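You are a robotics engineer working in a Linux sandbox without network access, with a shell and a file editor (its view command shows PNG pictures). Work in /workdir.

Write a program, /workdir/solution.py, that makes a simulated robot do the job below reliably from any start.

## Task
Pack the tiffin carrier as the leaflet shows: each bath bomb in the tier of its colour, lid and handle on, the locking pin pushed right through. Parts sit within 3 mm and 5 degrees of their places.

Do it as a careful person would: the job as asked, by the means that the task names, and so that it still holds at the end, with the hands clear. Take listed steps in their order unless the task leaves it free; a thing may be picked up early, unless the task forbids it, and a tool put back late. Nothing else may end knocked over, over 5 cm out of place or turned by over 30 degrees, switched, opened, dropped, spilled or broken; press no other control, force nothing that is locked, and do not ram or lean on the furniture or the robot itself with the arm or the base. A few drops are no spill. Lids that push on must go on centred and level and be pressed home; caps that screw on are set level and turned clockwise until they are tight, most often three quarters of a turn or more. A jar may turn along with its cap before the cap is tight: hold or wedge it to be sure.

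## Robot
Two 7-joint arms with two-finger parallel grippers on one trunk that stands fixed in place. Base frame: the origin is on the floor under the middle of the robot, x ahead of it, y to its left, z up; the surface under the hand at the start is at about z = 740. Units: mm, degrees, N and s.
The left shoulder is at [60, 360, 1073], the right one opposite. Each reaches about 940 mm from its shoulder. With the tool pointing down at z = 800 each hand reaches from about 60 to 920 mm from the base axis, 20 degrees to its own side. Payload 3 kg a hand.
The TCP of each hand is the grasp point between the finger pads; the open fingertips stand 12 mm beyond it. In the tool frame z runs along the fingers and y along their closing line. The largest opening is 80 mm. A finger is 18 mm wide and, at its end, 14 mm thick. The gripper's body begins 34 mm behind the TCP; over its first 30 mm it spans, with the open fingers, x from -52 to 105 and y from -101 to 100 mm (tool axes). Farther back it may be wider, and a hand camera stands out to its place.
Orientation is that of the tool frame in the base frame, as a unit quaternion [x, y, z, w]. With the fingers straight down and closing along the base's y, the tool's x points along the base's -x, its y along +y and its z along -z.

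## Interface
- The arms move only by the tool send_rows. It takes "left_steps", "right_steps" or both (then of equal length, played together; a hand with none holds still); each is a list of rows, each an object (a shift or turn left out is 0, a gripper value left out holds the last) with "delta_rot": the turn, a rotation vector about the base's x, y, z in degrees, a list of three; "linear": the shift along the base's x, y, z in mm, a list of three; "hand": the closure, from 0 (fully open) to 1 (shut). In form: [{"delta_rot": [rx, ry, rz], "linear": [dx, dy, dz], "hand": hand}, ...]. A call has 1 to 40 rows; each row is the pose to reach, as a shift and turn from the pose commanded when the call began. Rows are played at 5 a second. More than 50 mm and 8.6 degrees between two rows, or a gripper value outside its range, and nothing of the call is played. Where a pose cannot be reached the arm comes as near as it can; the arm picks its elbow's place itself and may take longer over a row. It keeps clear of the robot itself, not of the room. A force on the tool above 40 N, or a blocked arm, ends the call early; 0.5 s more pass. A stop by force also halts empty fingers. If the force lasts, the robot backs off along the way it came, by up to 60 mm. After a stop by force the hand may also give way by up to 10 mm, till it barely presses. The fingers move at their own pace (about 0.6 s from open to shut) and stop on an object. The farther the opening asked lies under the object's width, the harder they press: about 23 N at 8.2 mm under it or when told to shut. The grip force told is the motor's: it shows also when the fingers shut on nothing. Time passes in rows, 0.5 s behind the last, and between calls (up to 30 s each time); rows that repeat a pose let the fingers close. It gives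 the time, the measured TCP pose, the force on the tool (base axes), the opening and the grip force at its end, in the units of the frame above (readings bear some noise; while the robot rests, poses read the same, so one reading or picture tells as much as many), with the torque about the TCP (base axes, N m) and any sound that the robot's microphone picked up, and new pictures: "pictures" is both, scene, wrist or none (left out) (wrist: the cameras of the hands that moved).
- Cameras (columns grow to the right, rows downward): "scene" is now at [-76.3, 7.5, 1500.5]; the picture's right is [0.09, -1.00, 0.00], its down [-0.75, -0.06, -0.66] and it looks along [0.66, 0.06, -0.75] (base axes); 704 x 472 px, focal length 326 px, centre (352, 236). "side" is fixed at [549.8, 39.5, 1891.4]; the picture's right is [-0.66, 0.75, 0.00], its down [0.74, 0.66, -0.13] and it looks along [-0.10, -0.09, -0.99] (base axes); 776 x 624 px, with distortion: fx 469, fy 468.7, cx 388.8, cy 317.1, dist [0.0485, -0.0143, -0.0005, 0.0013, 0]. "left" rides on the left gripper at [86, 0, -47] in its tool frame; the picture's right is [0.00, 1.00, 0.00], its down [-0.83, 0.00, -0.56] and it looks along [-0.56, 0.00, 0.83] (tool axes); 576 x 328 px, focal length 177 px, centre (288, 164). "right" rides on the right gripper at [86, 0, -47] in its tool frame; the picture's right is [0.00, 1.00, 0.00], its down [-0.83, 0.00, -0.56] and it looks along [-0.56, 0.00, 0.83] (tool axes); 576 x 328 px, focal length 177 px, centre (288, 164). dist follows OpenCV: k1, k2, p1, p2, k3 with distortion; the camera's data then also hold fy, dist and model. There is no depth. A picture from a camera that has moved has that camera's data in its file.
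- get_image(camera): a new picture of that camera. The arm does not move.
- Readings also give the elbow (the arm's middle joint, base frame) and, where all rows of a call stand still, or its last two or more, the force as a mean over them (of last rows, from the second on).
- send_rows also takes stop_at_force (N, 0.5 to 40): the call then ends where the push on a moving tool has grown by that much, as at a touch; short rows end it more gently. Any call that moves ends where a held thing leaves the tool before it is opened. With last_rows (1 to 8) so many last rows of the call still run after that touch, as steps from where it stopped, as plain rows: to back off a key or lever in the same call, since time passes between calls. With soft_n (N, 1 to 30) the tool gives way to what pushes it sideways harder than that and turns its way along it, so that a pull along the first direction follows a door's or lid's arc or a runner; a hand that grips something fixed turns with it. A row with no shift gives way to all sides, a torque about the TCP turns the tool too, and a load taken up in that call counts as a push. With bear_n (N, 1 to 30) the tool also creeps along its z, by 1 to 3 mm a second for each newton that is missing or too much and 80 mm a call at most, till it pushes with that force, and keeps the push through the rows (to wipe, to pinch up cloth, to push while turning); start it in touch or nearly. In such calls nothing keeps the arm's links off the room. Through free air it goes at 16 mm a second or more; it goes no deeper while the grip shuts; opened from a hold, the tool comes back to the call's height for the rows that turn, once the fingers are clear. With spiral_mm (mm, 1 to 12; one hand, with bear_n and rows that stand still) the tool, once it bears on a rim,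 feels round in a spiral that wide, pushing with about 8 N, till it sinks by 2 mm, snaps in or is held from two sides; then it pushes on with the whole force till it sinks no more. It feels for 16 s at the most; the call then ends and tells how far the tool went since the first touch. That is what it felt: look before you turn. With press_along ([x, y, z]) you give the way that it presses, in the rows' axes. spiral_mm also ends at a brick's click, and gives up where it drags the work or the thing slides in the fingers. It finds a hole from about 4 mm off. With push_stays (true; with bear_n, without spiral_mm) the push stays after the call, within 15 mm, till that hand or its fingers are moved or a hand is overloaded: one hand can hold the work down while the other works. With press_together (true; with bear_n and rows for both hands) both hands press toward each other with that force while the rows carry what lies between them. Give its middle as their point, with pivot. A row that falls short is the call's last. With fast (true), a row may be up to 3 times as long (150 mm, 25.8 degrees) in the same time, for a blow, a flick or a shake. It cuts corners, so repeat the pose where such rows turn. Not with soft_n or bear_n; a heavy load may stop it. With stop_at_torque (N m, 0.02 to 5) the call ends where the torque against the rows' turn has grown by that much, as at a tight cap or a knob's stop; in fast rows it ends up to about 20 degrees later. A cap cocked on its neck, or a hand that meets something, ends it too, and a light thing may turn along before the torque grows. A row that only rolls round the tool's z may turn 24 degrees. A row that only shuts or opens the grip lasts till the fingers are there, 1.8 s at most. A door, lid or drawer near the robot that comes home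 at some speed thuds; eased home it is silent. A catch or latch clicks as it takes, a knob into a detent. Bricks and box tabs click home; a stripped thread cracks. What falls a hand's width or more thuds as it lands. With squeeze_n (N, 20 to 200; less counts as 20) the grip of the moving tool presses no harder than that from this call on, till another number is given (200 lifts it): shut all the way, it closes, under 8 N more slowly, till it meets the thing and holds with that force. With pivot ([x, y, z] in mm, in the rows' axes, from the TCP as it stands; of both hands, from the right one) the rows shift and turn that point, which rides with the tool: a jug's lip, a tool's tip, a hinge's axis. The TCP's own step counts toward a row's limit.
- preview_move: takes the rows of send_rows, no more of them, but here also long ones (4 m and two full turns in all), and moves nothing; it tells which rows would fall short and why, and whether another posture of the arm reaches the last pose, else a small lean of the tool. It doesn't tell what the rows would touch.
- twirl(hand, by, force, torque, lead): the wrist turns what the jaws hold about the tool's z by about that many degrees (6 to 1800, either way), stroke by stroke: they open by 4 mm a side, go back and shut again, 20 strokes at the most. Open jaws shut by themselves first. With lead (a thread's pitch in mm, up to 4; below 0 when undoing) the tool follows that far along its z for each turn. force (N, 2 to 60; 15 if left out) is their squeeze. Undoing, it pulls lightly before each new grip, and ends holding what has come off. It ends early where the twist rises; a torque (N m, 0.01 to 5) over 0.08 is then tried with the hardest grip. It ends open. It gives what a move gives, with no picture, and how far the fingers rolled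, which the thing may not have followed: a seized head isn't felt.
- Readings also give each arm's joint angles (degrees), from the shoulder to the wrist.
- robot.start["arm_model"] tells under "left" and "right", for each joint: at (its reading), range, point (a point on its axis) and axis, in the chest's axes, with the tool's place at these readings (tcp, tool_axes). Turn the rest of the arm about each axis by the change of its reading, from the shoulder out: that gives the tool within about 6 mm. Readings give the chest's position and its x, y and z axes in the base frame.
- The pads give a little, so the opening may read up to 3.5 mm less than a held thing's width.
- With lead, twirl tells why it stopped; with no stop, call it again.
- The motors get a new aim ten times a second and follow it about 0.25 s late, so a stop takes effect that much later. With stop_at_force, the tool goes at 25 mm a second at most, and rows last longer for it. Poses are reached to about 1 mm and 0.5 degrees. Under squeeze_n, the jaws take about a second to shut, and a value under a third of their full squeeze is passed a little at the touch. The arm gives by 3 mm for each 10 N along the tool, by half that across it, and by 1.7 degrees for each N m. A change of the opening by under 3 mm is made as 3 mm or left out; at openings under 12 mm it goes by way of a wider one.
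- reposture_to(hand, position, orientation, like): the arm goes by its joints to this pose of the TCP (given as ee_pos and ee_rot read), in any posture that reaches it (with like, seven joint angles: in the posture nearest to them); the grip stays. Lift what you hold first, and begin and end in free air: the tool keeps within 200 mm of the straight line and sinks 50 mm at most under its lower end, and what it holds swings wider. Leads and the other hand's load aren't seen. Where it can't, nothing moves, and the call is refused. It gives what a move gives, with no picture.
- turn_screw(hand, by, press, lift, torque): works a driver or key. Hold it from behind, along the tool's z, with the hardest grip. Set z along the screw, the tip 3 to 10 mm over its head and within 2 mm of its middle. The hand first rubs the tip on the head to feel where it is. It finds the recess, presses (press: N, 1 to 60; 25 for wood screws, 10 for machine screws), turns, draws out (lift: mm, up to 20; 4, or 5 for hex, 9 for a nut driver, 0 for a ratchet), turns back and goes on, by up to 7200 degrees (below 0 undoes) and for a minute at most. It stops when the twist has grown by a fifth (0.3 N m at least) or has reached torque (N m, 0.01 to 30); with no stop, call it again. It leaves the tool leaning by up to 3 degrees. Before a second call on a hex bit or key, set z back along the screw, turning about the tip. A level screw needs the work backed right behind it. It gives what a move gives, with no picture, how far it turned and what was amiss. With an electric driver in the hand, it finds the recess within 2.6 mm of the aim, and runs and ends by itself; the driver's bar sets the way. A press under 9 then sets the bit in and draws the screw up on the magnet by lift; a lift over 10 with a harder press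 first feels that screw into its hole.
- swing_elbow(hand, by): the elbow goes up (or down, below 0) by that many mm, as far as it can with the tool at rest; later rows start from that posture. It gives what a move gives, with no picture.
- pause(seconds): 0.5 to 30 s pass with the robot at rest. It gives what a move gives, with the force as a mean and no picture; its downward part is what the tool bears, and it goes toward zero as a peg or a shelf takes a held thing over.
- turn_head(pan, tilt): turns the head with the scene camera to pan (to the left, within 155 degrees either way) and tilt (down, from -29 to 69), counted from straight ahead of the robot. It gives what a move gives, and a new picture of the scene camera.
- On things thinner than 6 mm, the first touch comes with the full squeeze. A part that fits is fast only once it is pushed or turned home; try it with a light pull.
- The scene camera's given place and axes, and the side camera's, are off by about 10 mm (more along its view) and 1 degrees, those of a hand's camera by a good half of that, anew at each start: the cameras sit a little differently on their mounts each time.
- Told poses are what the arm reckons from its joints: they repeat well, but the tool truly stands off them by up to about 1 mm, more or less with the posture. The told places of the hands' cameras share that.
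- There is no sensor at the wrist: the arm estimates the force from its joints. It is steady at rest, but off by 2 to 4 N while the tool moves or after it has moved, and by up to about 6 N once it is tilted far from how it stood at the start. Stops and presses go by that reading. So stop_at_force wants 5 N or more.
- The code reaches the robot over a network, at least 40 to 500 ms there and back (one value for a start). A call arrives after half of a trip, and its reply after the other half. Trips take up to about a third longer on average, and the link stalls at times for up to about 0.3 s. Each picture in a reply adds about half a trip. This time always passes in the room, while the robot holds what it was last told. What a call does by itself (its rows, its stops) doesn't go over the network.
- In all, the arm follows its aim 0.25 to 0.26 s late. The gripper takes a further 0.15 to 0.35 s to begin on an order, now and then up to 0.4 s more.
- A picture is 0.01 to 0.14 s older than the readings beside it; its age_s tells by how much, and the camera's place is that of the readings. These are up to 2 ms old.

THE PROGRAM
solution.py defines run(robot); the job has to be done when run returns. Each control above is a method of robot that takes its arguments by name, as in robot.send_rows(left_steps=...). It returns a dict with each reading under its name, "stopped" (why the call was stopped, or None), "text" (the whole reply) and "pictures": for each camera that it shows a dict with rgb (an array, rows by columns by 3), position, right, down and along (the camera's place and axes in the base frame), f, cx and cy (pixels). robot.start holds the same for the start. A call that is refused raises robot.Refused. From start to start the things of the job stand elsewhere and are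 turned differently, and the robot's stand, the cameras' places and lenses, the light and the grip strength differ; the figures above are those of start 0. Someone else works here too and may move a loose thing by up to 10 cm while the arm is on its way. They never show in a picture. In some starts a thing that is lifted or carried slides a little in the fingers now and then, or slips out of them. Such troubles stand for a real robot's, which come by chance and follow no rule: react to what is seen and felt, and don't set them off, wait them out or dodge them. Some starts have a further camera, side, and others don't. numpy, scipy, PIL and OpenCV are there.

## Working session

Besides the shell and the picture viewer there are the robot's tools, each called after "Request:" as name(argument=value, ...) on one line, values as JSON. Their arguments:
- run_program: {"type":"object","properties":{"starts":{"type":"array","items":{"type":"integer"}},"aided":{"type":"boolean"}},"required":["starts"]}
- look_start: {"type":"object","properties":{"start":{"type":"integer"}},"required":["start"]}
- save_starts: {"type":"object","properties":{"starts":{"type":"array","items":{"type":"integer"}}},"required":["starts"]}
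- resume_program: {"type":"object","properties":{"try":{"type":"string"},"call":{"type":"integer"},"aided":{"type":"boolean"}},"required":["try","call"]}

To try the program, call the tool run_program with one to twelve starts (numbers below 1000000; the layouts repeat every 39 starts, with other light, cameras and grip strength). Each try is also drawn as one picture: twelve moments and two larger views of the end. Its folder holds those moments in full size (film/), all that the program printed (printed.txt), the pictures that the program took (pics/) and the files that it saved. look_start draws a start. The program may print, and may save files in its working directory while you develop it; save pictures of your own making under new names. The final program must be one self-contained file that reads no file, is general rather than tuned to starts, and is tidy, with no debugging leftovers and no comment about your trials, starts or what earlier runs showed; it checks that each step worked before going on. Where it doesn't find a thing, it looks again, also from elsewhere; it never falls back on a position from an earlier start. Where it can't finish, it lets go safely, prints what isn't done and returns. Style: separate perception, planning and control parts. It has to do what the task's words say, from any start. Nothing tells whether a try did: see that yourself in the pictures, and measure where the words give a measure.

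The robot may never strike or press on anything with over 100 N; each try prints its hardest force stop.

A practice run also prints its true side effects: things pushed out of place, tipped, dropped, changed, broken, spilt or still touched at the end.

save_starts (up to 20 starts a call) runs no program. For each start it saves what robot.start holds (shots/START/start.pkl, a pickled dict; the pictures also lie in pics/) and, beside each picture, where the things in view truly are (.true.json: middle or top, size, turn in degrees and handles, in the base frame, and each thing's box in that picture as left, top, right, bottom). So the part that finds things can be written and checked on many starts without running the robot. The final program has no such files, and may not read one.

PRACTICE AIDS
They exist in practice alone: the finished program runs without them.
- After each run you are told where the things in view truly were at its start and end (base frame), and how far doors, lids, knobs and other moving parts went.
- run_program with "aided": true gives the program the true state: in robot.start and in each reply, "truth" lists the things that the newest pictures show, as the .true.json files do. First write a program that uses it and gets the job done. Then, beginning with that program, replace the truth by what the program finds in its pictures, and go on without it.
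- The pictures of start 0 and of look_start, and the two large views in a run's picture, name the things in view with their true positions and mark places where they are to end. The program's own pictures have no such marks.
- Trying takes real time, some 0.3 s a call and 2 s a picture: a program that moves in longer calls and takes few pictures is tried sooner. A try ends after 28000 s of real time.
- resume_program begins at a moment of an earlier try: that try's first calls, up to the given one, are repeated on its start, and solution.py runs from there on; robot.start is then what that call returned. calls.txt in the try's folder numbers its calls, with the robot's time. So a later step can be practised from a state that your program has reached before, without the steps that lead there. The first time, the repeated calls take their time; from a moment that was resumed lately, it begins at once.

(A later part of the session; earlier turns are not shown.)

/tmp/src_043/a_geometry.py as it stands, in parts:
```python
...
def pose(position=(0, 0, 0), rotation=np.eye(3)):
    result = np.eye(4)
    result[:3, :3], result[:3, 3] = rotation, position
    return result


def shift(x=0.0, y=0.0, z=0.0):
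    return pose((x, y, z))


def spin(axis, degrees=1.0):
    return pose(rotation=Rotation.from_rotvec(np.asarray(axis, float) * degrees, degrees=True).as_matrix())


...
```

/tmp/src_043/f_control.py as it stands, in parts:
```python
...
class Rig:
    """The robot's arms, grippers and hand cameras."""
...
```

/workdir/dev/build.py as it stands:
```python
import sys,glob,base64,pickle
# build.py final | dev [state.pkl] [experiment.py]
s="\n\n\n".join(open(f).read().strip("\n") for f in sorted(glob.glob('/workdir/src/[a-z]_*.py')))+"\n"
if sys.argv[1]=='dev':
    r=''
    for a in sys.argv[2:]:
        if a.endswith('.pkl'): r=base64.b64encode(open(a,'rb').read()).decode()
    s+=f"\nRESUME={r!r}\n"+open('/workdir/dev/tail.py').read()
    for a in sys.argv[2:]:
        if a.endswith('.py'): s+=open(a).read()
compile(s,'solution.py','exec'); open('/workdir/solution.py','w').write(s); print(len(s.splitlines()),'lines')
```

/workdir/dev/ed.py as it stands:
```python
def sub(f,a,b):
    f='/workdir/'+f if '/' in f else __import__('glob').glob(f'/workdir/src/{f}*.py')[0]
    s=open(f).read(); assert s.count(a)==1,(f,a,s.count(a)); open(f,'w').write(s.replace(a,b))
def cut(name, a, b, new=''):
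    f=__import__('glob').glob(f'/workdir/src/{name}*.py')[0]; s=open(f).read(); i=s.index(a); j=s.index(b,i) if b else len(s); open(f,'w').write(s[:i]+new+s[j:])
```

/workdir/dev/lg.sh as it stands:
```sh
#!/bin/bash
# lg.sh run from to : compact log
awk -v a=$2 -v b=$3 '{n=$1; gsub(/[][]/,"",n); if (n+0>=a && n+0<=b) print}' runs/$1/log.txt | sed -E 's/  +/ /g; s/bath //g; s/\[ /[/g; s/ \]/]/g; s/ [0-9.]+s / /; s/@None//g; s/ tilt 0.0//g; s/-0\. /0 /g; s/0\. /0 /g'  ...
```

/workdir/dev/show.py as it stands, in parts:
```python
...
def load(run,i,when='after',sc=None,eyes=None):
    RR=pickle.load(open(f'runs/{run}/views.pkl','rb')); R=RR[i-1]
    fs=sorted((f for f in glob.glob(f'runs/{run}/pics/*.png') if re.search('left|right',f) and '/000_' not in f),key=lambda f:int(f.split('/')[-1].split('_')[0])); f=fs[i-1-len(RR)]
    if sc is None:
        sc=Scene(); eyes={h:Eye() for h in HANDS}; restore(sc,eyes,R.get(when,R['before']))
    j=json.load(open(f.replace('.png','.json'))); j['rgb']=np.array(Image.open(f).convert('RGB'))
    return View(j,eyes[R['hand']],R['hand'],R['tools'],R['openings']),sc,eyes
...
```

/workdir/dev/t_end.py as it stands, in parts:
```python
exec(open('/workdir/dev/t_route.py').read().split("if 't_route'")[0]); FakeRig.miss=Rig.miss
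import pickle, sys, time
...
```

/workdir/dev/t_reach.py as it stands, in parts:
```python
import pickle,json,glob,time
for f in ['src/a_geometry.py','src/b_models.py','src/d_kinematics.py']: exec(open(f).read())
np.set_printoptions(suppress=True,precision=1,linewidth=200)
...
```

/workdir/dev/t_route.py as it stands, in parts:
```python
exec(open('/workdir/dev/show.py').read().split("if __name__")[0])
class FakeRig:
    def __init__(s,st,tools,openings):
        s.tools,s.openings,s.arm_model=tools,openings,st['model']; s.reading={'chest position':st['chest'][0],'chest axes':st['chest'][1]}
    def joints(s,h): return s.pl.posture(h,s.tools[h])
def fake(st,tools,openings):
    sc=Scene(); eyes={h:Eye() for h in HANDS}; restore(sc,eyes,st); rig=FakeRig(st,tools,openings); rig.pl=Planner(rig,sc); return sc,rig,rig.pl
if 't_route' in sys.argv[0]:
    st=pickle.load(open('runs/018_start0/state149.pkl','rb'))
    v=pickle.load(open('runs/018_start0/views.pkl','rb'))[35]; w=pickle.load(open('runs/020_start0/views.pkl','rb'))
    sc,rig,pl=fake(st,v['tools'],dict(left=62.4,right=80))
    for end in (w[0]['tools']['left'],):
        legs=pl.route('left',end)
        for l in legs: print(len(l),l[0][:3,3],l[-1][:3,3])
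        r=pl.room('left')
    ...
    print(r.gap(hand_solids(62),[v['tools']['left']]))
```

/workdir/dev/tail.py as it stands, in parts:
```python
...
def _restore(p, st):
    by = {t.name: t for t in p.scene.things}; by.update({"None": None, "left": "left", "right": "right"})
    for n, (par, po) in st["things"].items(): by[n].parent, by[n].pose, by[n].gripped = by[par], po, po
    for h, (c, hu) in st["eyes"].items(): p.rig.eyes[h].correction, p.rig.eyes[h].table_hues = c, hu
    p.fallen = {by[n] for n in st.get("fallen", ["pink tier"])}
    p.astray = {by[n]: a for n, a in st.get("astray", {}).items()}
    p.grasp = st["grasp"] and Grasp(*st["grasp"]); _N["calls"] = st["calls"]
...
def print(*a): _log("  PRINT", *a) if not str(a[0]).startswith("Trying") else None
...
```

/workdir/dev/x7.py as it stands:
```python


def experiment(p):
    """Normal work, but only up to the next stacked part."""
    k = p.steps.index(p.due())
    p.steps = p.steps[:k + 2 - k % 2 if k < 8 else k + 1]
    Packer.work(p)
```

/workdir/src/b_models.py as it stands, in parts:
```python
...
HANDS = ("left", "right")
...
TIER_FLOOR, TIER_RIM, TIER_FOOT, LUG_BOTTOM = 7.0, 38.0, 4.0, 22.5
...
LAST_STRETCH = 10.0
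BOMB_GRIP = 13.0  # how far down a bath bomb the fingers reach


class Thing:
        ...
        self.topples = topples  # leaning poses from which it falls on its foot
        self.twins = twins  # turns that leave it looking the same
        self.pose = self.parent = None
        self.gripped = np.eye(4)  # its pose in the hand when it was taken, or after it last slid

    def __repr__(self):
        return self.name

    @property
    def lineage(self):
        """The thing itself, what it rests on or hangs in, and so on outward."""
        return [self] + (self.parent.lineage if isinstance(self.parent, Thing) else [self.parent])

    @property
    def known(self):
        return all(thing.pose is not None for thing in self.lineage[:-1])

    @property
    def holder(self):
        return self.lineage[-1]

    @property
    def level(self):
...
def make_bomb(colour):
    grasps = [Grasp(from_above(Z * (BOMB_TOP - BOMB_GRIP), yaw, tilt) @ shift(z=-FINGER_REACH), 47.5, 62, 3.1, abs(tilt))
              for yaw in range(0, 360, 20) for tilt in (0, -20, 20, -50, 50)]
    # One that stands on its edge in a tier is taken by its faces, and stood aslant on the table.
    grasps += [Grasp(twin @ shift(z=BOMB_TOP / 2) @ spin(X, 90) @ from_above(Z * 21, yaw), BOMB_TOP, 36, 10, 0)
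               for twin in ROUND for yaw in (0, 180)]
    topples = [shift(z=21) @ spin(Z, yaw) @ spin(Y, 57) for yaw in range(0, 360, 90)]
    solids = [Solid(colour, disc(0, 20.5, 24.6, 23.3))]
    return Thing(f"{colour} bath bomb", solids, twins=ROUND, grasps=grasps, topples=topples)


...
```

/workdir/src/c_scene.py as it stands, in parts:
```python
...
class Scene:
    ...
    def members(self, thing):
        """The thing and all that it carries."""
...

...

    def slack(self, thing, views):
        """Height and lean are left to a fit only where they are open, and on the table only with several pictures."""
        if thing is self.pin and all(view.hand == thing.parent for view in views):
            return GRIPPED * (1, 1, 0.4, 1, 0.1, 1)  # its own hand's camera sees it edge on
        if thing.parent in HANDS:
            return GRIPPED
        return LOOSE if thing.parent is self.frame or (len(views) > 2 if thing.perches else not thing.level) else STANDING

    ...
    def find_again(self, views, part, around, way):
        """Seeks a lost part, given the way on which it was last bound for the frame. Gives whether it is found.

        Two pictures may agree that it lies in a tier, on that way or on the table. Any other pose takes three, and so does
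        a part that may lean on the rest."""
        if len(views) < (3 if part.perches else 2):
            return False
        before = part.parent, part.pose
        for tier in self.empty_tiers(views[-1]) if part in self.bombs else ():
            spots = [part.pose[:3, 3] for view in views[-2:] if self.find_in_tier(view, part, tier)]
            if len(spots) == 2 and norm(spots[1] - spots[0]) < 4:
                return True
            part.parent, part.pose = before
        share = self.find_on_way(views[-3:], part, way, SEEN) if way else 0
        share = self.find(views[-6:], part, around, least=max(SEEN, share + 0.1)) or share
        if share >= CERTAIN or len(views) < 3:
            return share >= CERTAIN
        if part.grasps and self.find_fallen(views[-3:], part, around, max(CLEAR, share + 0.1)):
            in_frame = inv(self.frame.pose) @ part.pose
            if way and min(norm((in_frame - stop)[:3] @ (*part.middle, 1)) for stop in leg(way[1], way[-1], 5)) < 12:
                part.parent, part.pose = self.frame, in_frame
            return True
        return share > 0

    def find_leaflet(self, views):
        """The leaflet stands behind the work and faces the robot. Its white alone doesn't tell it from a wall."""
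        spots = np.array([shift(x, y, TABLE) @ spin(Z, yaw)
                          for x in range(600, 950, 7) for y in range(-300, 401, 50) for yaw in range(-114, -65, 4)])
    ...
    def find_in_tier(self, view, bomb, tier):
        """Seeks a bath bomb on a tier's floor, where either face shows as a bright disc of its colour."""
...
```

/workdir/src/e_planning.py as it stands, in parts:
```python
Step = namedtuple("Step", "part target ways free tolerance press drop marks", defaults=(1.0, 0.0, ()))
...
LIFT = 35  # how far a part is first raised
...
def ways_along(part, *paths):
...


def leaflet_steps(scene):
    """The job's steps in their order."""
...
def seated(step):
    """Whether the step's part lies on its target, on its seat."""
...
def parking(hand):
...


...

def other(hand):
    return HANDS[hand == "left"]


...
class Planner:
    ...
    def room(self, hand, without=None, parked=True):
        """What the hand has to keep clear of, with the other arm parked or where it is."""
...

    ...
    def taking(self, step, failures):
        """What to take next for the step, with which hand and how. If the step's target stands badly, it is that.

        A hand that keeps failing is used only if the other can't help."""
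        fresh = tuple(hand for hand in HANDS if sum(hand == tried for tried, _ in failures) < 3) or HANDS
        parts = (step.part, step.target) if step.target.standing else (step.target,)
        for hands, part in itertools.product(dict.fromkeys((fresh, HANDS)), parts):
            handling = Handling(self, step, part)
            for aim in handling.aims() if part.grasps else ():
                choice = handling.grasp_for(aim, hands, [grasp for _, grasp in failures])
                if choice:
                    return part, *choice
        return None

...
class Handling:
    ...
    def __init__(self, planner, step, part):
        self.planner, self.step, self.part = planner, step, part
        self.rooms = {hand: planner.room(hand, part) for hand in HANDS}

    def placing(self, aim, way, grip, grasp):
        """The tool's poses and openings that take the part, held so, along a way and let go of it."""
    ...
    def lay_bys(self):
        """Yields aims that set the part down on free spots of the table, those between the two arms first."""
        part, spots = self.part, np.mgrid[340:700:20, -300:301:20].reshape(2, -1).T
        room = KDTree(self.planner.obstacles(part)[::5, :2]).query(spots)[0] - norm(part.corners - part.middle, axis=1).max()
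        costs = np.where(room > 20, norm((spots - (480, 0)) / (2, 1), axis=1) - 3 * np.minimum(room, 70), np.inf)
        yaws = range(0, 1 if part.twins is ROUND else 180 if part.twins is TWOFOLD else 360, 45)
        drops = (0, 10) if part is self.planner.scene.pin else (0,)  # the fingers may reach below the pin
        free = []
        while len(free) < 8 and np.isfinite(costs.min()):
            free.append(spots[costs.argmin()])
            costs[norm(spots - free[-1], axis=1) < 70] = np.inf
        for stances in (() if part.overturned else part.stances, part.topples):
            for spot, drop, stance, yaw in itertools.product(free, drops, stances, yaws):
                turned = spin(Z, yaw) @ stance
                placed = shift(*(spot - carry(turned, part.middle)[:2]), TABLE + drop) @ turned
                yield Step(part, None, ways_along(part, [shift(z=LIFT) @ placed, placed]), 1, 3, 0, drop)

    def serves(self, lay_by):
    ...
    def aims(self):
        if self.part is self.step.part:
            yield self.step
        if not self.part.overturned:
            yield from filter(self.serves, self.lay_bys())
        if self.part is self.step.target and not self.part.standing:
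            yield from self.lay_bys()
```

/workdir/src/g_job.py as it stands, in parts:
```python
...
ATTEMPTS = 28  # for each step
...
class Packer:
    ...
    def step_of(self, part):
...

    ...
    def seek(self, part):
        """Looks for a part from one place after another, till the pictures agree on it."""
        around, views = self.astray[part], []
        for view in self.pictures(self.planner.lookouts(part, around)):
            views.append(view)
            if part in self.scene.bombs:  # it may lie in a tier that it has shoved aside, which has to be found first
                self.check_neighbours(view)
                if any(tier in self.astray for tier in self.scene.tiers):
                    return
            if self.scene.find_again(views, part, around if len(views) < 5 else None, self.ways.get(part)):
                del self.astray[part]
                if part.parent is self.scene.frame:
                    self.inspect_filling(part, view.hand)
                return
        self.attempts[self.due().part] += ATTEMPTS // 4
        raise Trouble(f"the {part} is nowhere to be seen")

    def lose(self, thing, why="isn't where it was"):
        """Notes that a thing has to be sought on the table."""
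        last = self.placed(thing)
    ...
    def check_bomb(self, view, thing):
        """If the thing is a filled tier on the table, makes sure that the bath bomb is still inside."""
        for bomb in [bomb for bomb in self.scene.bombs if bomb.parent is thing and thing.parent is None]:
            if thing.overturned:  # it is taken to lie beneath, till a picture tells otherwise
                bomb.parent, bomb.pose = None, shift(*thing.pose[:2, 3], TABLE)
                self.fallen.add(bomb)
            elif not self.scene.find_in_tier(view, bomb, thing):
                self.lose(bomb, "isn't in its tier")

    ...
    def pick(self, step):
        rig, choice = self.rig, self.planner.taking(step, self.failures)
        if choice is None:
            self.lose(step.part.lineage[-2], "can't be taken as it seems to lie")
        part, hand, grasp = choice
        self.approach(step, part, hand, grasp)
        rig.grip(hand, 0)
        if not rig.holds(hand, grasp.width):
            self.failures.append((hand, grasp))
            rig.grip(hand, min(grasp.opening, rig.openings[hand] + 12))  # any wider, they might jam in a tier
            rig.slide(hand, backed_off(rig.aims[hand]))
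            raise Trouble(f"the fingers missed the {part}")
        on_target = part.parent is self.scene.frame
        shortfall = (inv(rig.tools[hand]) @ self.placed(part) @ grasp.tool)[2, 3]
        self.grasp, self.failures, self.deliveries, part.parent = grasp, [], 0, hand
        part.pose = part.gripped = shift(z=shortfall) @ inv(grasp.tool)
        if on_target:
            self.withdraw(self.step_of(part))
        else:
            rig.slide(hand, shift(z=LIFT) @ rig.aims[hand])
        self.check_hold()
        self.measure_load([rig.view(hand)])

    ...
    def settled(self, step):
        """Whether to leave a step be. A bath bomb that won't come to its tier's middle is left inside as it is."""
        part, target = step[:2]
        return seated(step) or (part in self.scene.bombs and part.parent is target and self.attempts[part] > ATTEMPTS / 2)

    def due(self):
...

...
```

View /workdir/dev/m0.png

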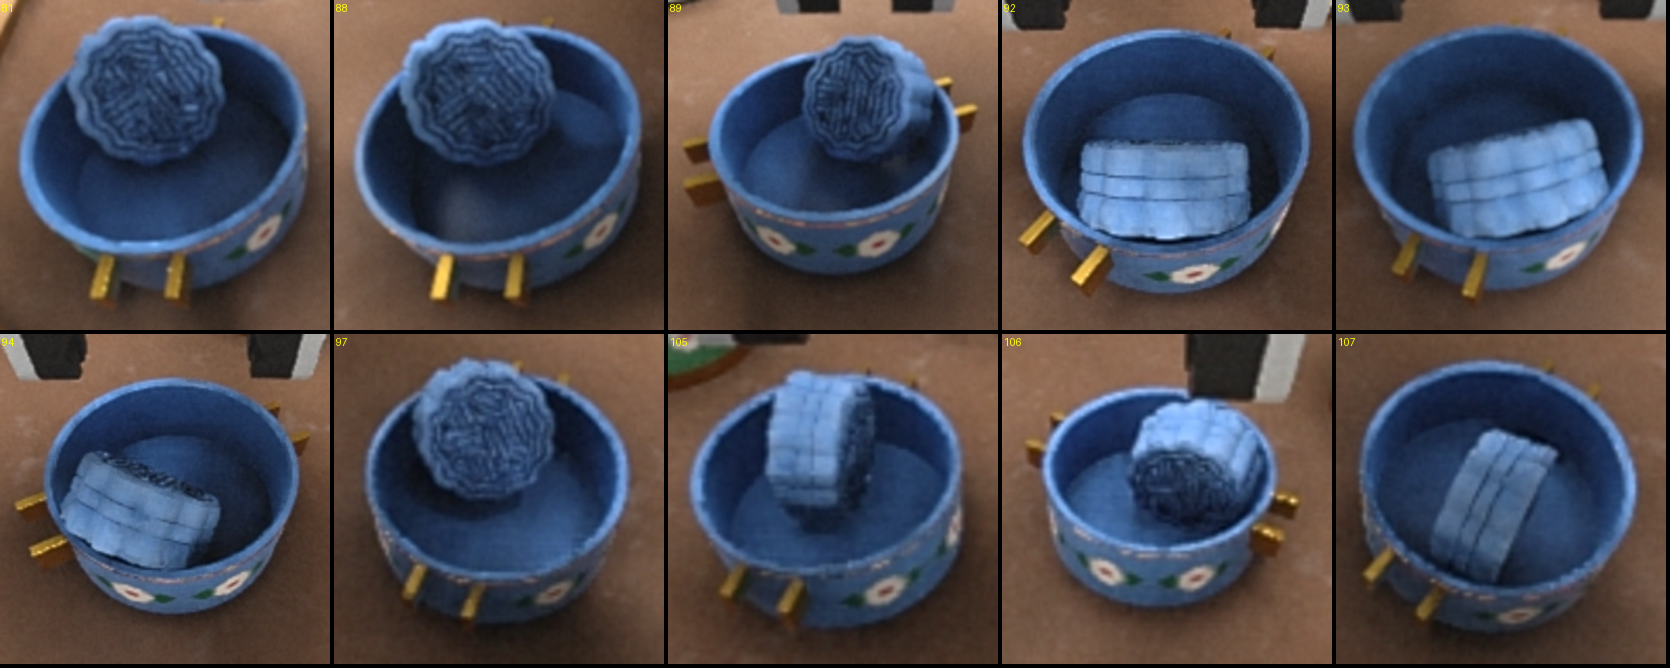

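```bash
cd /workdir && cp -r src /tmp/src_before_tip && cat > /tmp/e.py <<'E'
exec(open('dev/ed.py').read())
sub('b_models', '''BOMB_GRIP = 13.0  # how far down a bath bomb the fingers reach
''', '''BOMB_GRIP = 13.0  # how far down a bath bomb the fingers reach
ASKEW = shift(z=TIER_FLOOR + 5) @ spin(X, 10)  # stands for any pose in a tier from which a bath bomb can't be taken
''')
sub('b_models', '''    @property
    def standing(self):''', '''    @property
    def stuck(self):
        """Whether it has to be tipped out of the thing that it lies in."""
        return self.pose is ASKEW

    @property
    def standing(self):''')
sub('b_models', "    # One that stands on its edge in a tier is taken by its faces,", "    # One that stands on its edge is taken by its faces,")
sub('c_scene', '''                part.parent, part.pose = self.frame, in_frame
            return True
''', '''                part.parent, part.pose = self.frame, in_frame
            for tier in self.loose_tiers() if part in self.bombs else ():
                if norm((part.pose @ (*part.middle, 1) - tier.pose[:, 3])[:2]) < 40:
                    part.parent, part.pose = tier, ASKEW
                    break
            return True
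''')
sub('c_scene', '''    def slack(self, thing, views):''', '''    def loose_tiers(self):
        """The tiers that stand on the table."""
        return [tier for tier in self.tiers if tier.known and tier.parent is None and tier.standing]

    def slack(self, thing, views):''')
sub('e_planning', '''        parts = (step.part, step.target) if step.target.standing else (step.target,)
''', '''        parts = (step.part.parent,) if step.part.stuck else (step.part, step.target) if step.target.standing else (step.target,)
''')
sub('e_planning', '''        self.rooms = {hand: planner.room(hand, part) for hand in HANDS}
''', '''        self.rooms = {hand: planner.room(hand, part) for hand in HANDS}
        self.to_empty = any(member.stuck for member in planner.scene.members(part))
''')
sub('e_planning', '''                yield Step(part, None, ways_along(part, [shift(z=LIFT) @ placed, placed]), 1, 3, 0, drop)
''', '''                paths = [[shift(z=LIFT) @ placed, placed]]
                if self.to_empty:
                    paths = [[paths[0][0], placed @ tipped(side), *paths[0]] for side in (1, -1)]
                yield Step(part, None, ways_along(part, *paths), len(paths[0]) - 1, 3, 0, drop)
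''')
sub('e_planning', '''def other(hand):''', '''def tipped(side):
    """A tier's pose, seen from where it will stand, in which its bath bomb falls out on the table beside that spot."""
    return shift(side * 60, 0, 55) @ spin(Y, side * 130) @ shift(z=-TIER_RIM - 5)


def other(hand):''')
sub('e_planning', '''        if not self.part.overturned:
            yield from filter(self.serves, self.lay_bys())
        if self.part is self.step.target and not self.part.standing:
''', '''        if not (self.part.overturned or self.to_empty):
            yield from filter(self.serves, self.lay_bys())
        if self.to_empty or (self.part is self.step.target and not self.part.standing):
''')
sub('g_job', '''        self.attempts[self.due().part] += ATTEMPTS // 4
''', '''        self.attempts[self.due().part] += ATTEMPTS // 4
        if part in self.scene.bombs and (tier := self.step_of(part).target) in self.scene.loose_tiers():
            del self.astray[part]  # unless it lies flat, it can't be told from its own tier
            part.parent, part.pose = tier, ASKEW
''')
sub('g_job', "if bomb.parent is thing and thing.parent is None]:", "if bomb.parent is thing and thing.parent is None and not bomb.stuck]:")
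sub('g_job', '''        rig, choice = self.rig, self.planner.taking(step, self.failures)
''', '''        if step.part.parent in self.scene.tiers and len(self.failures) > 2:
            step.part.pose = ASKEW
        rig, choice = self.rig, self.planner.taking(step, self.failures)
''')
sub('g_job', '''        return seated(step) or (part in self.scene.bombs and part.parent is target and self.attempts[part] > ATTEMPTS / 2)
''', '''        inside = part in self.scene.bombs and part.parent is target and not part.stuck
        return seated(step) or (inside and self.attempts[part] > ATTEMPTS / 2)
''')
E
python /tmp/e.py && sed -i 's/    for n, (par, po) in st\["things"\].items(): by\[n\].parent, by\[n\].pose, by\[n\].gripped = by\[par\], po, po/    for n, (par, po) in st["things"].items(): by[n].parent, by[n].pose, by[n].gripped = by[par], (ASKEW if po is not None and np.allclose(po, ASKEW) else po), po/' dev/tail.py && grep -c ASKEW dev/tail.py && cat > dev/t_w5.py <<'E'
exec(open('/workdir/dev/t_route.py').read().split("if 't_route'")[0]); FakeRig.miss=Rig.miss
for f in sys.argv[1:]:
    st=pickle.load(open(f,'rb'))
    sc,rig,pl=fake(st,{h:parking(h) for h in HANDS},dict(left=44,right=44))
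    steps=leaflet_steps(sc); step=next(s for s in steps if not seated(s))
    if step.part not in sc.bombs: step=steps[steps.index(step)-1]
    step.part.parent,step.part.pose=step.target,ASKEW
    t=time.time(); c=pl.taking(step,[]); print(f,step.target.pose[:2,3],c and (c[0],c[1],c[2].cost), round(time.time()-t))
E
python dev/t_w5.py runs/066_start193/state272.pkl runs/066_start193/state365.pkl runs/061_start178/state171.pkl
```

```text
1
runs/066_start193/state272.pkl [499.82  51.95] (blue tier, 'right', 115) 1
runs/066_start193/state365.pkl [471.18  30.97] (blue tier, 'right', 90) 1
runs/061_start178/state171.pkl [535.5  344.44] (green tier, 'right', 115) 3
```

```bash
cd /workdir && cat > /tmp/e.py <<'E'
exec(open('dev/ed.py').read())
sub('g_job', "if bomb.parent is thing and thing.parent is None and not bomb.stuck]:", "if bomb.parent is thing and thing.parent is None]:")
sub('g_job', "            elif not self.scene.find_in_tier(view, bomb, thing):", "            elif not (bomb.stuck or self.scene.find_in_tier(view, bomb, thing)):")
sub('e_planning', "self.to_empty = any(member.stuck", "self.to_empty = not part.overturned and any(member.stuck")
E
python /tmp/e.py && python dev/build.py dev runs/066_start193/state260.pkl dev/x7.py
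```

```text
2172 lines
```

Request:
resume_program(try="066_start193", call=260, aided=true)

```text
start 193: the program ran to its end; ended at 1013 s after 263 calls; force stops 0; side effects: none; picture: runs/067_start193/film.png
truly, at the start (base frame, mm): tiffin frame middle [592.0, 128.0, 834.0], turned -58.0 degrees; green tier middle [616.0, 463.0, 759.0], turned 54.0 degrees; green bath bomb middle [353.0, 110.0, 751.0], turned -178.0 degrees; yellow tier middle [438.0, 257.0, 759.0], turned 117.0 degrees; yellow bath bomb middle [402.0, -275.0, 751.0], turned 177.0 degrees; pink tier middle [630.0, 296.0, 759.0], turned -85.0 degrees; pink bath bomb middle [394.0, 26.0, 751.0], turned -16.0 degrees; blue tier middle [456.0, 473.0, 759.0], turned -110.0 degrees; blue bath bomb middle [392.0, -54.0, 751.0], turned 105.0 degrees; tiffin lid middle [526.0, -244.0, 755.0], turned -89.0 degrees; tiffin handle middle [690.0, -48.0, 782.0], turned 170.0 degrees; locking pin middle [657.0, -144.0, 745.0], turned 80.0 degrees; handle rest middle [621.0, -60.0, 752.0], turned -98.0 degrees; leaflet middle [863.0, 138.0, 873.0], turned -88.0 degrees
truly, at the end (base frame, mm): tiffin frame middle [591.0, 128.0, 834.0], turned -57.0 degrees; green tier middle [591.0, 128.0, 765.0], turned -57.0 degrees; green bath bomb middle [592.0, 127.0, 764.0], turned 94.0 degrees; yellow tier middle [591.0, 128.0, 799.0], turned 123.0 degrees; yellow bath bomb middle [592.0, 128.0, 798.0], turned -159.0 degrees; pink tier middle [591.0, 128.0, 833.0], turned -57.0 degrees; pink bath bomb middle [590.0, 128.0, 832.0], turned 24.0 degrees; blue tier middle [336.0, 63.0, 759.0], turned -40.0 degrees; blue bath bomb middle [305.0, 0.0, 751.0], turned -126.0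 degrees; tiffin lid middle [526.0, -244.0, 755.0], turned -89.0 degrees; tiffin handle middle [690.0, -48.0, 782.0], turned 169.0 degrees; locking pin middle [657.0, -144.0, 745.0], turned 80.0 degrees; handle rest middle [623.0, -60.0, 752.0], turned -99.0 degrees
calls 523 pics 64 undone [blue bath bomb, blue tier] troubles ['268:an earlier step has come undone', '300:blue bomb has moved', '307:blue bomb has moved', "314:blue bomb isn't in its tier", '330:hand met something on its way to blue tier', '339:hand met something on its way to blue tier', '349:hand met something on its way to blue tier', "390:blue bomb isn't in its tier"] moves []
```

```bash
cd /workdir && F='cpu\|elbow\|left \[\|reposture\|route\|SOUND\|track\|ADVANCE'; dev/lg.sh 067_start193 314 530 "$F" 150 | sed -E "s/'size': \[[^]]*\], //; s/, 'foot_top_z.*//" | grep -v "^\[4[2-9].*\( go \|in_tier\|FIND\)" | head -90
```

```text
[314] pic [16] blue tier [459. -1. 740.] yaw 179.8 sup 0.94/150 ERR [0 -1. 0.] -0.2
[314] in_tier 16 blue tier False [5.5 11.] ERR [10.4 -2. -15.8] T51
[314] LOSE blue bomb {'name': 'blue bomb', 'centre': [443.0, -10.0, 773.0], 'yaw': -57.0, 'tilt': 51
[314] TROUBLE the blue bomb isn't in its tier
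[315] go right [405. -12. 892.] [0.4 0.3] [25 8 20 139 -5 34 49] dq 20.0
[318] go right [462. -59. 892.] [0.8 0.3] [10 10 26 137 -8 34 -57] dq 26.0
[319] in_tier 17 blue tier False [453.4 -12.] ERR [10.4 -2. -22.8] T51
[319] in_tier 18 blue tier False [453.4 -12.] ERR [10.4 -2. -22.8] T51
[319] FIND [17, 18] blue bomb 0.0 ERR [10.4 -2. -22.8] T51
[320] go right [499. 4. 892.] [0.6 0.3] [2 24 39 122 -22 41 -145] dq 39.0
[321] in_tier 18 blue tier False [453.4 -12.] ERR [10.4 -2. -22.8] T51
[321] in_tier 19 blue tier True [15. 9.5] ERR [1.1 0 -15.8] T51
[321] FIND [17, 18, 19] blue bomb 0.0 ERR [10.4 -2. -22.8] T51
[321] FALLEN [17, 18, 19] blue bomb [457.1 -21.1 770.2] yaw 92.5 tilt 90.9 0.83 ERR [24.3 -10.7 -3.] T51 1s
[322] grip right 16 -> 16.0 0.0
[325] go right [497. -43. 822.] [0.7 0.3] [11 45 21 95 7 82 -152] dq 16.0
[326] pic [20] blue tier [459. -0.6 740.] yaw 179.7 sup 0.57/154 ERR [0 -0.6 0.] -0.3
[327] slide True miss [-0.3 0.3 0.3 0.2 0 -0.1] F [-0.3 2.1 0.4]
[328] FIND [21] blue tier 0.0 ERR [0.6 -0.7 0.] -0.3
[328] pic [20, 21] blue tier [459.6 -0.7 740.] yaw 179.7 sup 0.40/332 ERR [0.6 -0.7 0.] -0.3
[329] STOPPED send_rows stopped in row 7 (right hand): the force on the tool changed by as much as was asked; the 
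[329] slide False miss [-7.2 0.4 -7. 0.1 1.1 0.3] F [0.2 1.3 -0.1]
[330] TROUBLE the hand met something on its way to the blue tier
[331] grip right 16 -> 16.0 0.1
[334] go right [498. -43. 822.] [0.5 0.3] [11 45 21 94 7 83 -152] dq 16.0
[335] pic [22] blue tier [458.5 -0.5 740.] yaw 179.8 sup 0.69/152 ERR [-0.5 -0.5 0.] -0.2
[336] slide True miss [-0.1 -0.2 -0.5 0.1 -0.3 -0.] F [0 2.2 0.1]
[337] pic [22, 23] blue tier [459.1 -0.4 740.] yaw 179.7 sup 0.57/333 ERR [0.1 -0.4 0.] -0.3
[338] STOPPED send_rows stopped in row 6 (right hand): the force on the tool changed by as much as was asked; the 
[338] slide False miss [-8.4 -0.3 -8. 0 0.4 0.] F [0 2.5 0.5]
[339] TROUBLE the hand met something on its way to the blue tier
[340] grip right 16 -> 16.0 0.1
[344] go right [498. -43. 822.] [0.3 0.1] [10 45 23 94 6 82 -151] dq 18.0
[345] pic [24] blue tier [458.3 -0.6 740.] yaw 180.0 sup 0.69/153 ERR [-0.7 -0.6 0.] -0.0
[346] slide True miss [0.1 0.4 -0.3 0.1 -0.2 -0.1] F [0.3 2.8 0.3]
[347] pic [24, 25] blue tier [458.6 -0.5 740.] yaw 179.7 sup 0.58/333 ERR [-0.4 -0.5 0.] -0.3
[348] STOPPED send_rows stopped in row 5 (right hand): the force on the tool changed by as much as was asked; the 
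[348] slide False miss [-9.2 0.1 -9.1 0.1 0 -0.3] F [-0.5 2.1 1.4]
[349] TROUBLE the hand met something on its way to the blue tier
[350] grip left 16 -> 16.0 0.1
[354] go right [400 -430 1330.] [0.5 0.3] [-44 -36 20 112 12 103 -25] dq 33.0
[361] pic [26] blue tier [456.3 0.8 740.] yaw 179.8 sup 0.50/158 ERR [-2.7 0.8 0.] -0.2
[362] slide True miss [0 -0.8 -0.3 -0.3 0 0.1] F [0.2 0.8 -0.4]
[363] pic [26, 27] blue tier [458.8 -0.2 740.] yaw 179.8 sup 0.57/350 ERR [-0.2 -0.2 0.] -0.2
[364] slide True miss [-0.7 0.1 -0.4 -0.2 0.1 0.] F [-1.9 -0.6 2.2]
[365] grip left 0 -> 2.9 34.8
[367] pic [28] blue tier@left slip [-0.9 -1.3 0.9 -1.6 -0.8 -1.4] sup 0.57/178 ERR [-1.2 1.1 0.1] -0.2
[369] align [460 0 775.]
[370] pic [29] blue tier@left slip [-1. -1.3 1.6 -1.4 -0.8 -1.2] sup 0.57/176 ERR [-0.9 1.1 0.7] -1.2 T1
[371] slide True miss [-0.1 0.7 0.3 -0.1 0.1 0.1] F [0.7 0.7 2.8]
[371] align [432.9 0 822.6]
[372] pic [30] blue tier@left slip [0.3 -0.6 1. -0.5 -1.4 -3.2] sup 0.78/180 ERR [0.4 0.3 -0.] 0.7 T130
[373] slide True miss [0.3 0.3 0.4 0.4 -0.1 -0.2] F [-0.3 -1.4 -0.7]
[373] align [460 0 775.]
[374] pic [31] blue tier@left slip [-0.9 -1.5 1.7 -0.5 -1. -2.2] sup 0.59/178 ERR [-1.1 1.2 0.1] -0.5 T1
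[375] slide True miss [0.3 0.3 -0.3 0.2 -0.1 -0.2] F [-0.9 -0.8 1.5]
[376] pic [32] blue tier@left slip [-0.9 -1.3 1.3 -0.1 -1.7 -2.9] sup 0.51/176 ERR [-1.3 1.4 0.8] -1.4 T1
[378] grip left 11.7 -> 11.7 0.0
[380] pic [33] blue tier [458.4 0.1 740.] yaw -179.9 sup 0.52/163 ERR [-1.6 1.1 0.] 0.1
[381] in_tier 34 blue tier False [0 0.] ERR [153.5 1.8 11.1] T180
[385] pic [34, 35] blue tier [459.8 -0.9 740.] yaw -179.4 sup 0.67/305 ERR [-0.2 0.1 0.] 0.6
[385] in_tier 35 blue tier False [0 0.] ERR [154.8 0.8 11.1] T180
[387] pic [34, 35, 36] blue tier [460.1 -0.9 740.] yaw -179.5 sup 0.71/447 ERR [0.1 0.1 0.] 0.5
[387] in_tier 36 blue tier False [0 0.] ERR [155.1 0.9 11.1] T180
[390] pic [34, 35, 36, 37] blue tier [460 -0.9 740.] yaw -179.6 sup 0.72/579 ERR [0 0.1 0.] 0.4
[390] in_tier 37 blue tier False [0 0.] ERR [155. 0.9 11.1] T180
[390] LOSE blue bomb {'name': 'blue bomb', 'centre': [305.0, 0.0, 751.0], 'yaw': -126.0, 'tilt': 180
[390] TROUBLE the blue bomb isn't in its tier
[396] go right [412. -1. 892.] [0.2 0.3] [3 12 42 137 -15 35 56] dq 43.0
[401] go right [468. -48. 892.] [0.6 0.4] [-17 18 53 134 -25 37 -45] dq 54.0
[402] in_tier 38 blue tier False [460 -0.9] ERR [155. -0.9 -0.8] T180
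[402] in_tier 39 blue tier False [460 -0.9] ERR [155. -0.9 -0.8] T180
[402] FIND [38, 39] blue bomb 0.6229508196721312 ERR [-1.3 0.3 -0.8] T180
[407] go right [505. 16. 892.] [0.6 0.3] [11 23 29 120 -17 42 -148] dq 29.0
[408] in_tier 39 blue tier False [303.7 0.3] ERR [-1.3 0.3 -0.8] T180
[408] in_tier 40 blue tier False [303.7 0.3] ERR [-1.3 0.3 -0.8] T180
[408] FIND [38, 39, 40] blue bomb 0.5942028985507246 ERR [-1.6 0.1 -0.8] T180
[408] FALLEN [38, 39, 40] blue bomb [465.4 -23.5 759.2] yaw -0.3 tilt 3.6 0.83 ERR [160.4 -22.9 18.4] T180 1s
[409] grip right 16 -> 16.0 0.0
[412] go right [499. -44. 822.] [0.6 0.3] [13 45 18 94 8 83 -154] dq 14.0
[413] pic [41] blue tier [460.4 -1.6 740.] yaw -179.6 sup 0.65/156 ERR [0.4 -0.6 0.] 0.4
[414] slide True miss [-0.8 0.4 0.2 0 -0.2 -0.2] F [0.2 2.8 0.3]
[415] pic [41, 42] blue tier [460 -1.5 740.] yaw -179.7 sup 0.57/331 ERR [0 -0.5 0.] 0.3
[416] STOPPED send_rows stopped in row 7 (right hand): the force on the tool changed by as much as was asked; the 
[416] slide False miss [-9.1 -0.1 -8.3 0 0.4 0.1] F [-1.8 2.6 2.5]
[417] TROUBLE the hand met something on its way to the blue tier
[418] grip right 16 -> 16.0 0.1
[424] pic [43] blue tier [458.4 -1. 740.] yaw -179.4 sup 0.61/152 ERR [-1.6 0 0.] 0.6
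[425] slide True miss [0 -0.3 0.4 0.1 0 0.2] F [0.2 1.3 1.7]
[426] pic [43, 44] blue tier [460.3 -1.2 740.] yaw -179.6 sup 0.53/335 ERR [0.3 -0.2 0.] 0.4
```

```bash
cd /workdir && ls src dev /tmp/src_before_tip && wc -l src/* && diff -r src /tmp/src_before_tip
```

```text
/tmp/src_before_tip:
a_geometry.py
b_models.py
c_perception.py
c_scene.py
d_kinematics.py
e_planning.py
f_control.py
g_job.py

dev:
a.png
b.png
ba0.py
build.py
cal0.pkl
chroma.py
colstat.py
common.py
crop.py
dimfit.py
e1.py
e2.py
e3.py
e4.py
e5.py
e6.py
e7.py
e8.py
ed.py
found0.pkl
found11.pkl
found16.pkl
found18.pkl
found19.pkl
found24.pkl
found27.pkl
found3.pkl
found34.pkl
found37.pkl
found4.pkl
found6.pkl
lg.sh
lib0.py
lib1.py
list.py
m0.png
m1.png
models_dev.py
mont.py
p0.txt
p1.txt
rv.py
show.py
t2.py
t_arm.py
t_bomb.py
t_bomb2.py
t_bomb3.py
t_bomb4.py
t_cal.py
t_clear.py
t_end.py
t_fall.py
t_find.py
t_fit.py
t_foreign.py
t_hand.py
t_leaf.py
t_leaf2.py
t_leaf3.py
t_lean.py
t_lug.py
t_lug2.py
t_null.py
t_off.py
t_ov.py
t_over.py
t_over2.py
t_pin.py
t_pin2.py
t_pin3.py
t_plan.py
t_r2.py
t_r3.py
t_r4.py
t_reach.py
t_reach2.py
t_rel.py
t_route.py
t_slip.py
t_stick.py
t_survey.py
t_tip.py
t_w.py
t_w2.py
t_w3.py
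t_w4.py
t_w5.py
t_why.py
t_why2.py
t_yaw.py
tail.py
x1.py
x2.py
x3.py
x4.py
x5.py
x6.py
x7.py

src:
a_geometry.py
b_models.py
c_perception.py
c_scene.py
d_kinematics.py
e_planning.py
f_control.py
g_job.py
   188 src/a_geometry.py
   232 src/b_models.py
   196 src/c_perception.py
   410 src/c_scene.py
    81 src/d_kinematics.py
   424 src/e_planning.py
    98 src/f_control.py
   426 src/g_job.py
  2055 total
diff -r src/b_models.py /tmp/src_before_tip/b_models.py
27d26
< ASKEW = shift(z=TIER_FLOOR + 5) @ spin(X, 10)  # stands for any pose in a tier from which a bath bomb can't be taken
69,73d67
<     def stuck(self):
<         """Whether it has to be tipped out of the thing that it lies in."""
<         return self.pose is ASKEW
< 
<     @property
121c115
<     # One that stands on its edge is taken by its faces, and stood aslant on the table.
---
>     # One that stands on its edge in a tier is taken by its faces, and stood aslant on the table.
diff -r src/c_scene.py /tmp/src_before_tip/c_scene.py
32,35d31
<     def loose_tiers(self):
<         """The tiers that stand on the table."""
<         return [tier for tier in self.tiers if tier.known and tier.parent is None and tier.standing]
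< 
213,216d208
<             for tier in self.loose_tiers() if part in self.bombs else ():
<                 if norm((part.pose @ (*part.middle, 1) - tier.pose[:, 3])[:2]) < 40:
<                     part.parent, part.pose = tier, ASKEW
<                     break
diff -r src/e_planning.py /tmp/src_before_tip/e_planning.py
72,76d71
< def tipped(side):
<     """A tier's pose, seen from where it will stand, in which its bath bomb falls out on the table beside that spot."""
<     return shift(side * 60, 0, 55) @ spin(Y, side * 130) @ shift(z=-TIER_RIM - 5)
< 
< 
261c256
<         parts = (step.part.parent,) if step.part.stuck else (step.part, step.target) if step.target.standing else (step.target,)
---
>         parts = (step.part, step.target) if step.target.standing else (step.target,)
346d340
<         self.to_empty = not part.overturned and any(member.stuck for member in planner.scene.members(part))
401,404c395
<                 paths = [[shift(z=LIFT) @ placed, placed]]
<                 if self.to_empty:
<                     paths = [[paths[0][0], placed @ tipped(side), *paths[0]] for side in (1, -1)]
<                 yield Step(part, None, ways_along(part, *paths), len(paths[0]) - 1, 3, 0, drop)
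---
>                 yield Step(part, None, ways_along(part, [shift(z=LIFT) @ placed, placed]), 1, 3, 0, drop)
421c412
<         if not (self.part.overturned or self.to_empty):
---
>         if not self.part.overturned:
423c414
<         if self.to_empty or (self.part is self.step.target and not self.part.standing):
---
>         if self.part is self.step.target and not self.part.standing:
diff -r src/g_job.py /tmp/src_before_tip/g_job.py
111,113d110
<         if part in self.scene.bombs and (tier := self.step_of(part).target) in self.scene.loose_tiers():
<             del self.astray[part]  # unless it lies flat, it can't be told from its own tier
<             part.parent, part.pose = tier, ASKEW
165c162
<             elif not (bomb.stuck or self.scene.find_in_tier(view, bomb, thing)):
---
>             elif not self.scene.find_in_tier(view, bomb, thing):
197,198d193
<         if step.part.parent in self.scene.tiers and len(self.failures) > 2:
<             step.part.pose = ASKEW
372,373c367
<         inside = part in self.scene.bombs and part.parent is target and not part.stuck
<         return seated(step) or (inside and self.attempts[part] > ATTEMPTS / 2)
---
>         return seated(step) or (part in self.scene.bombs and part.parent is target and self.attempts[part] > ATTEMPTS / 2)
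```

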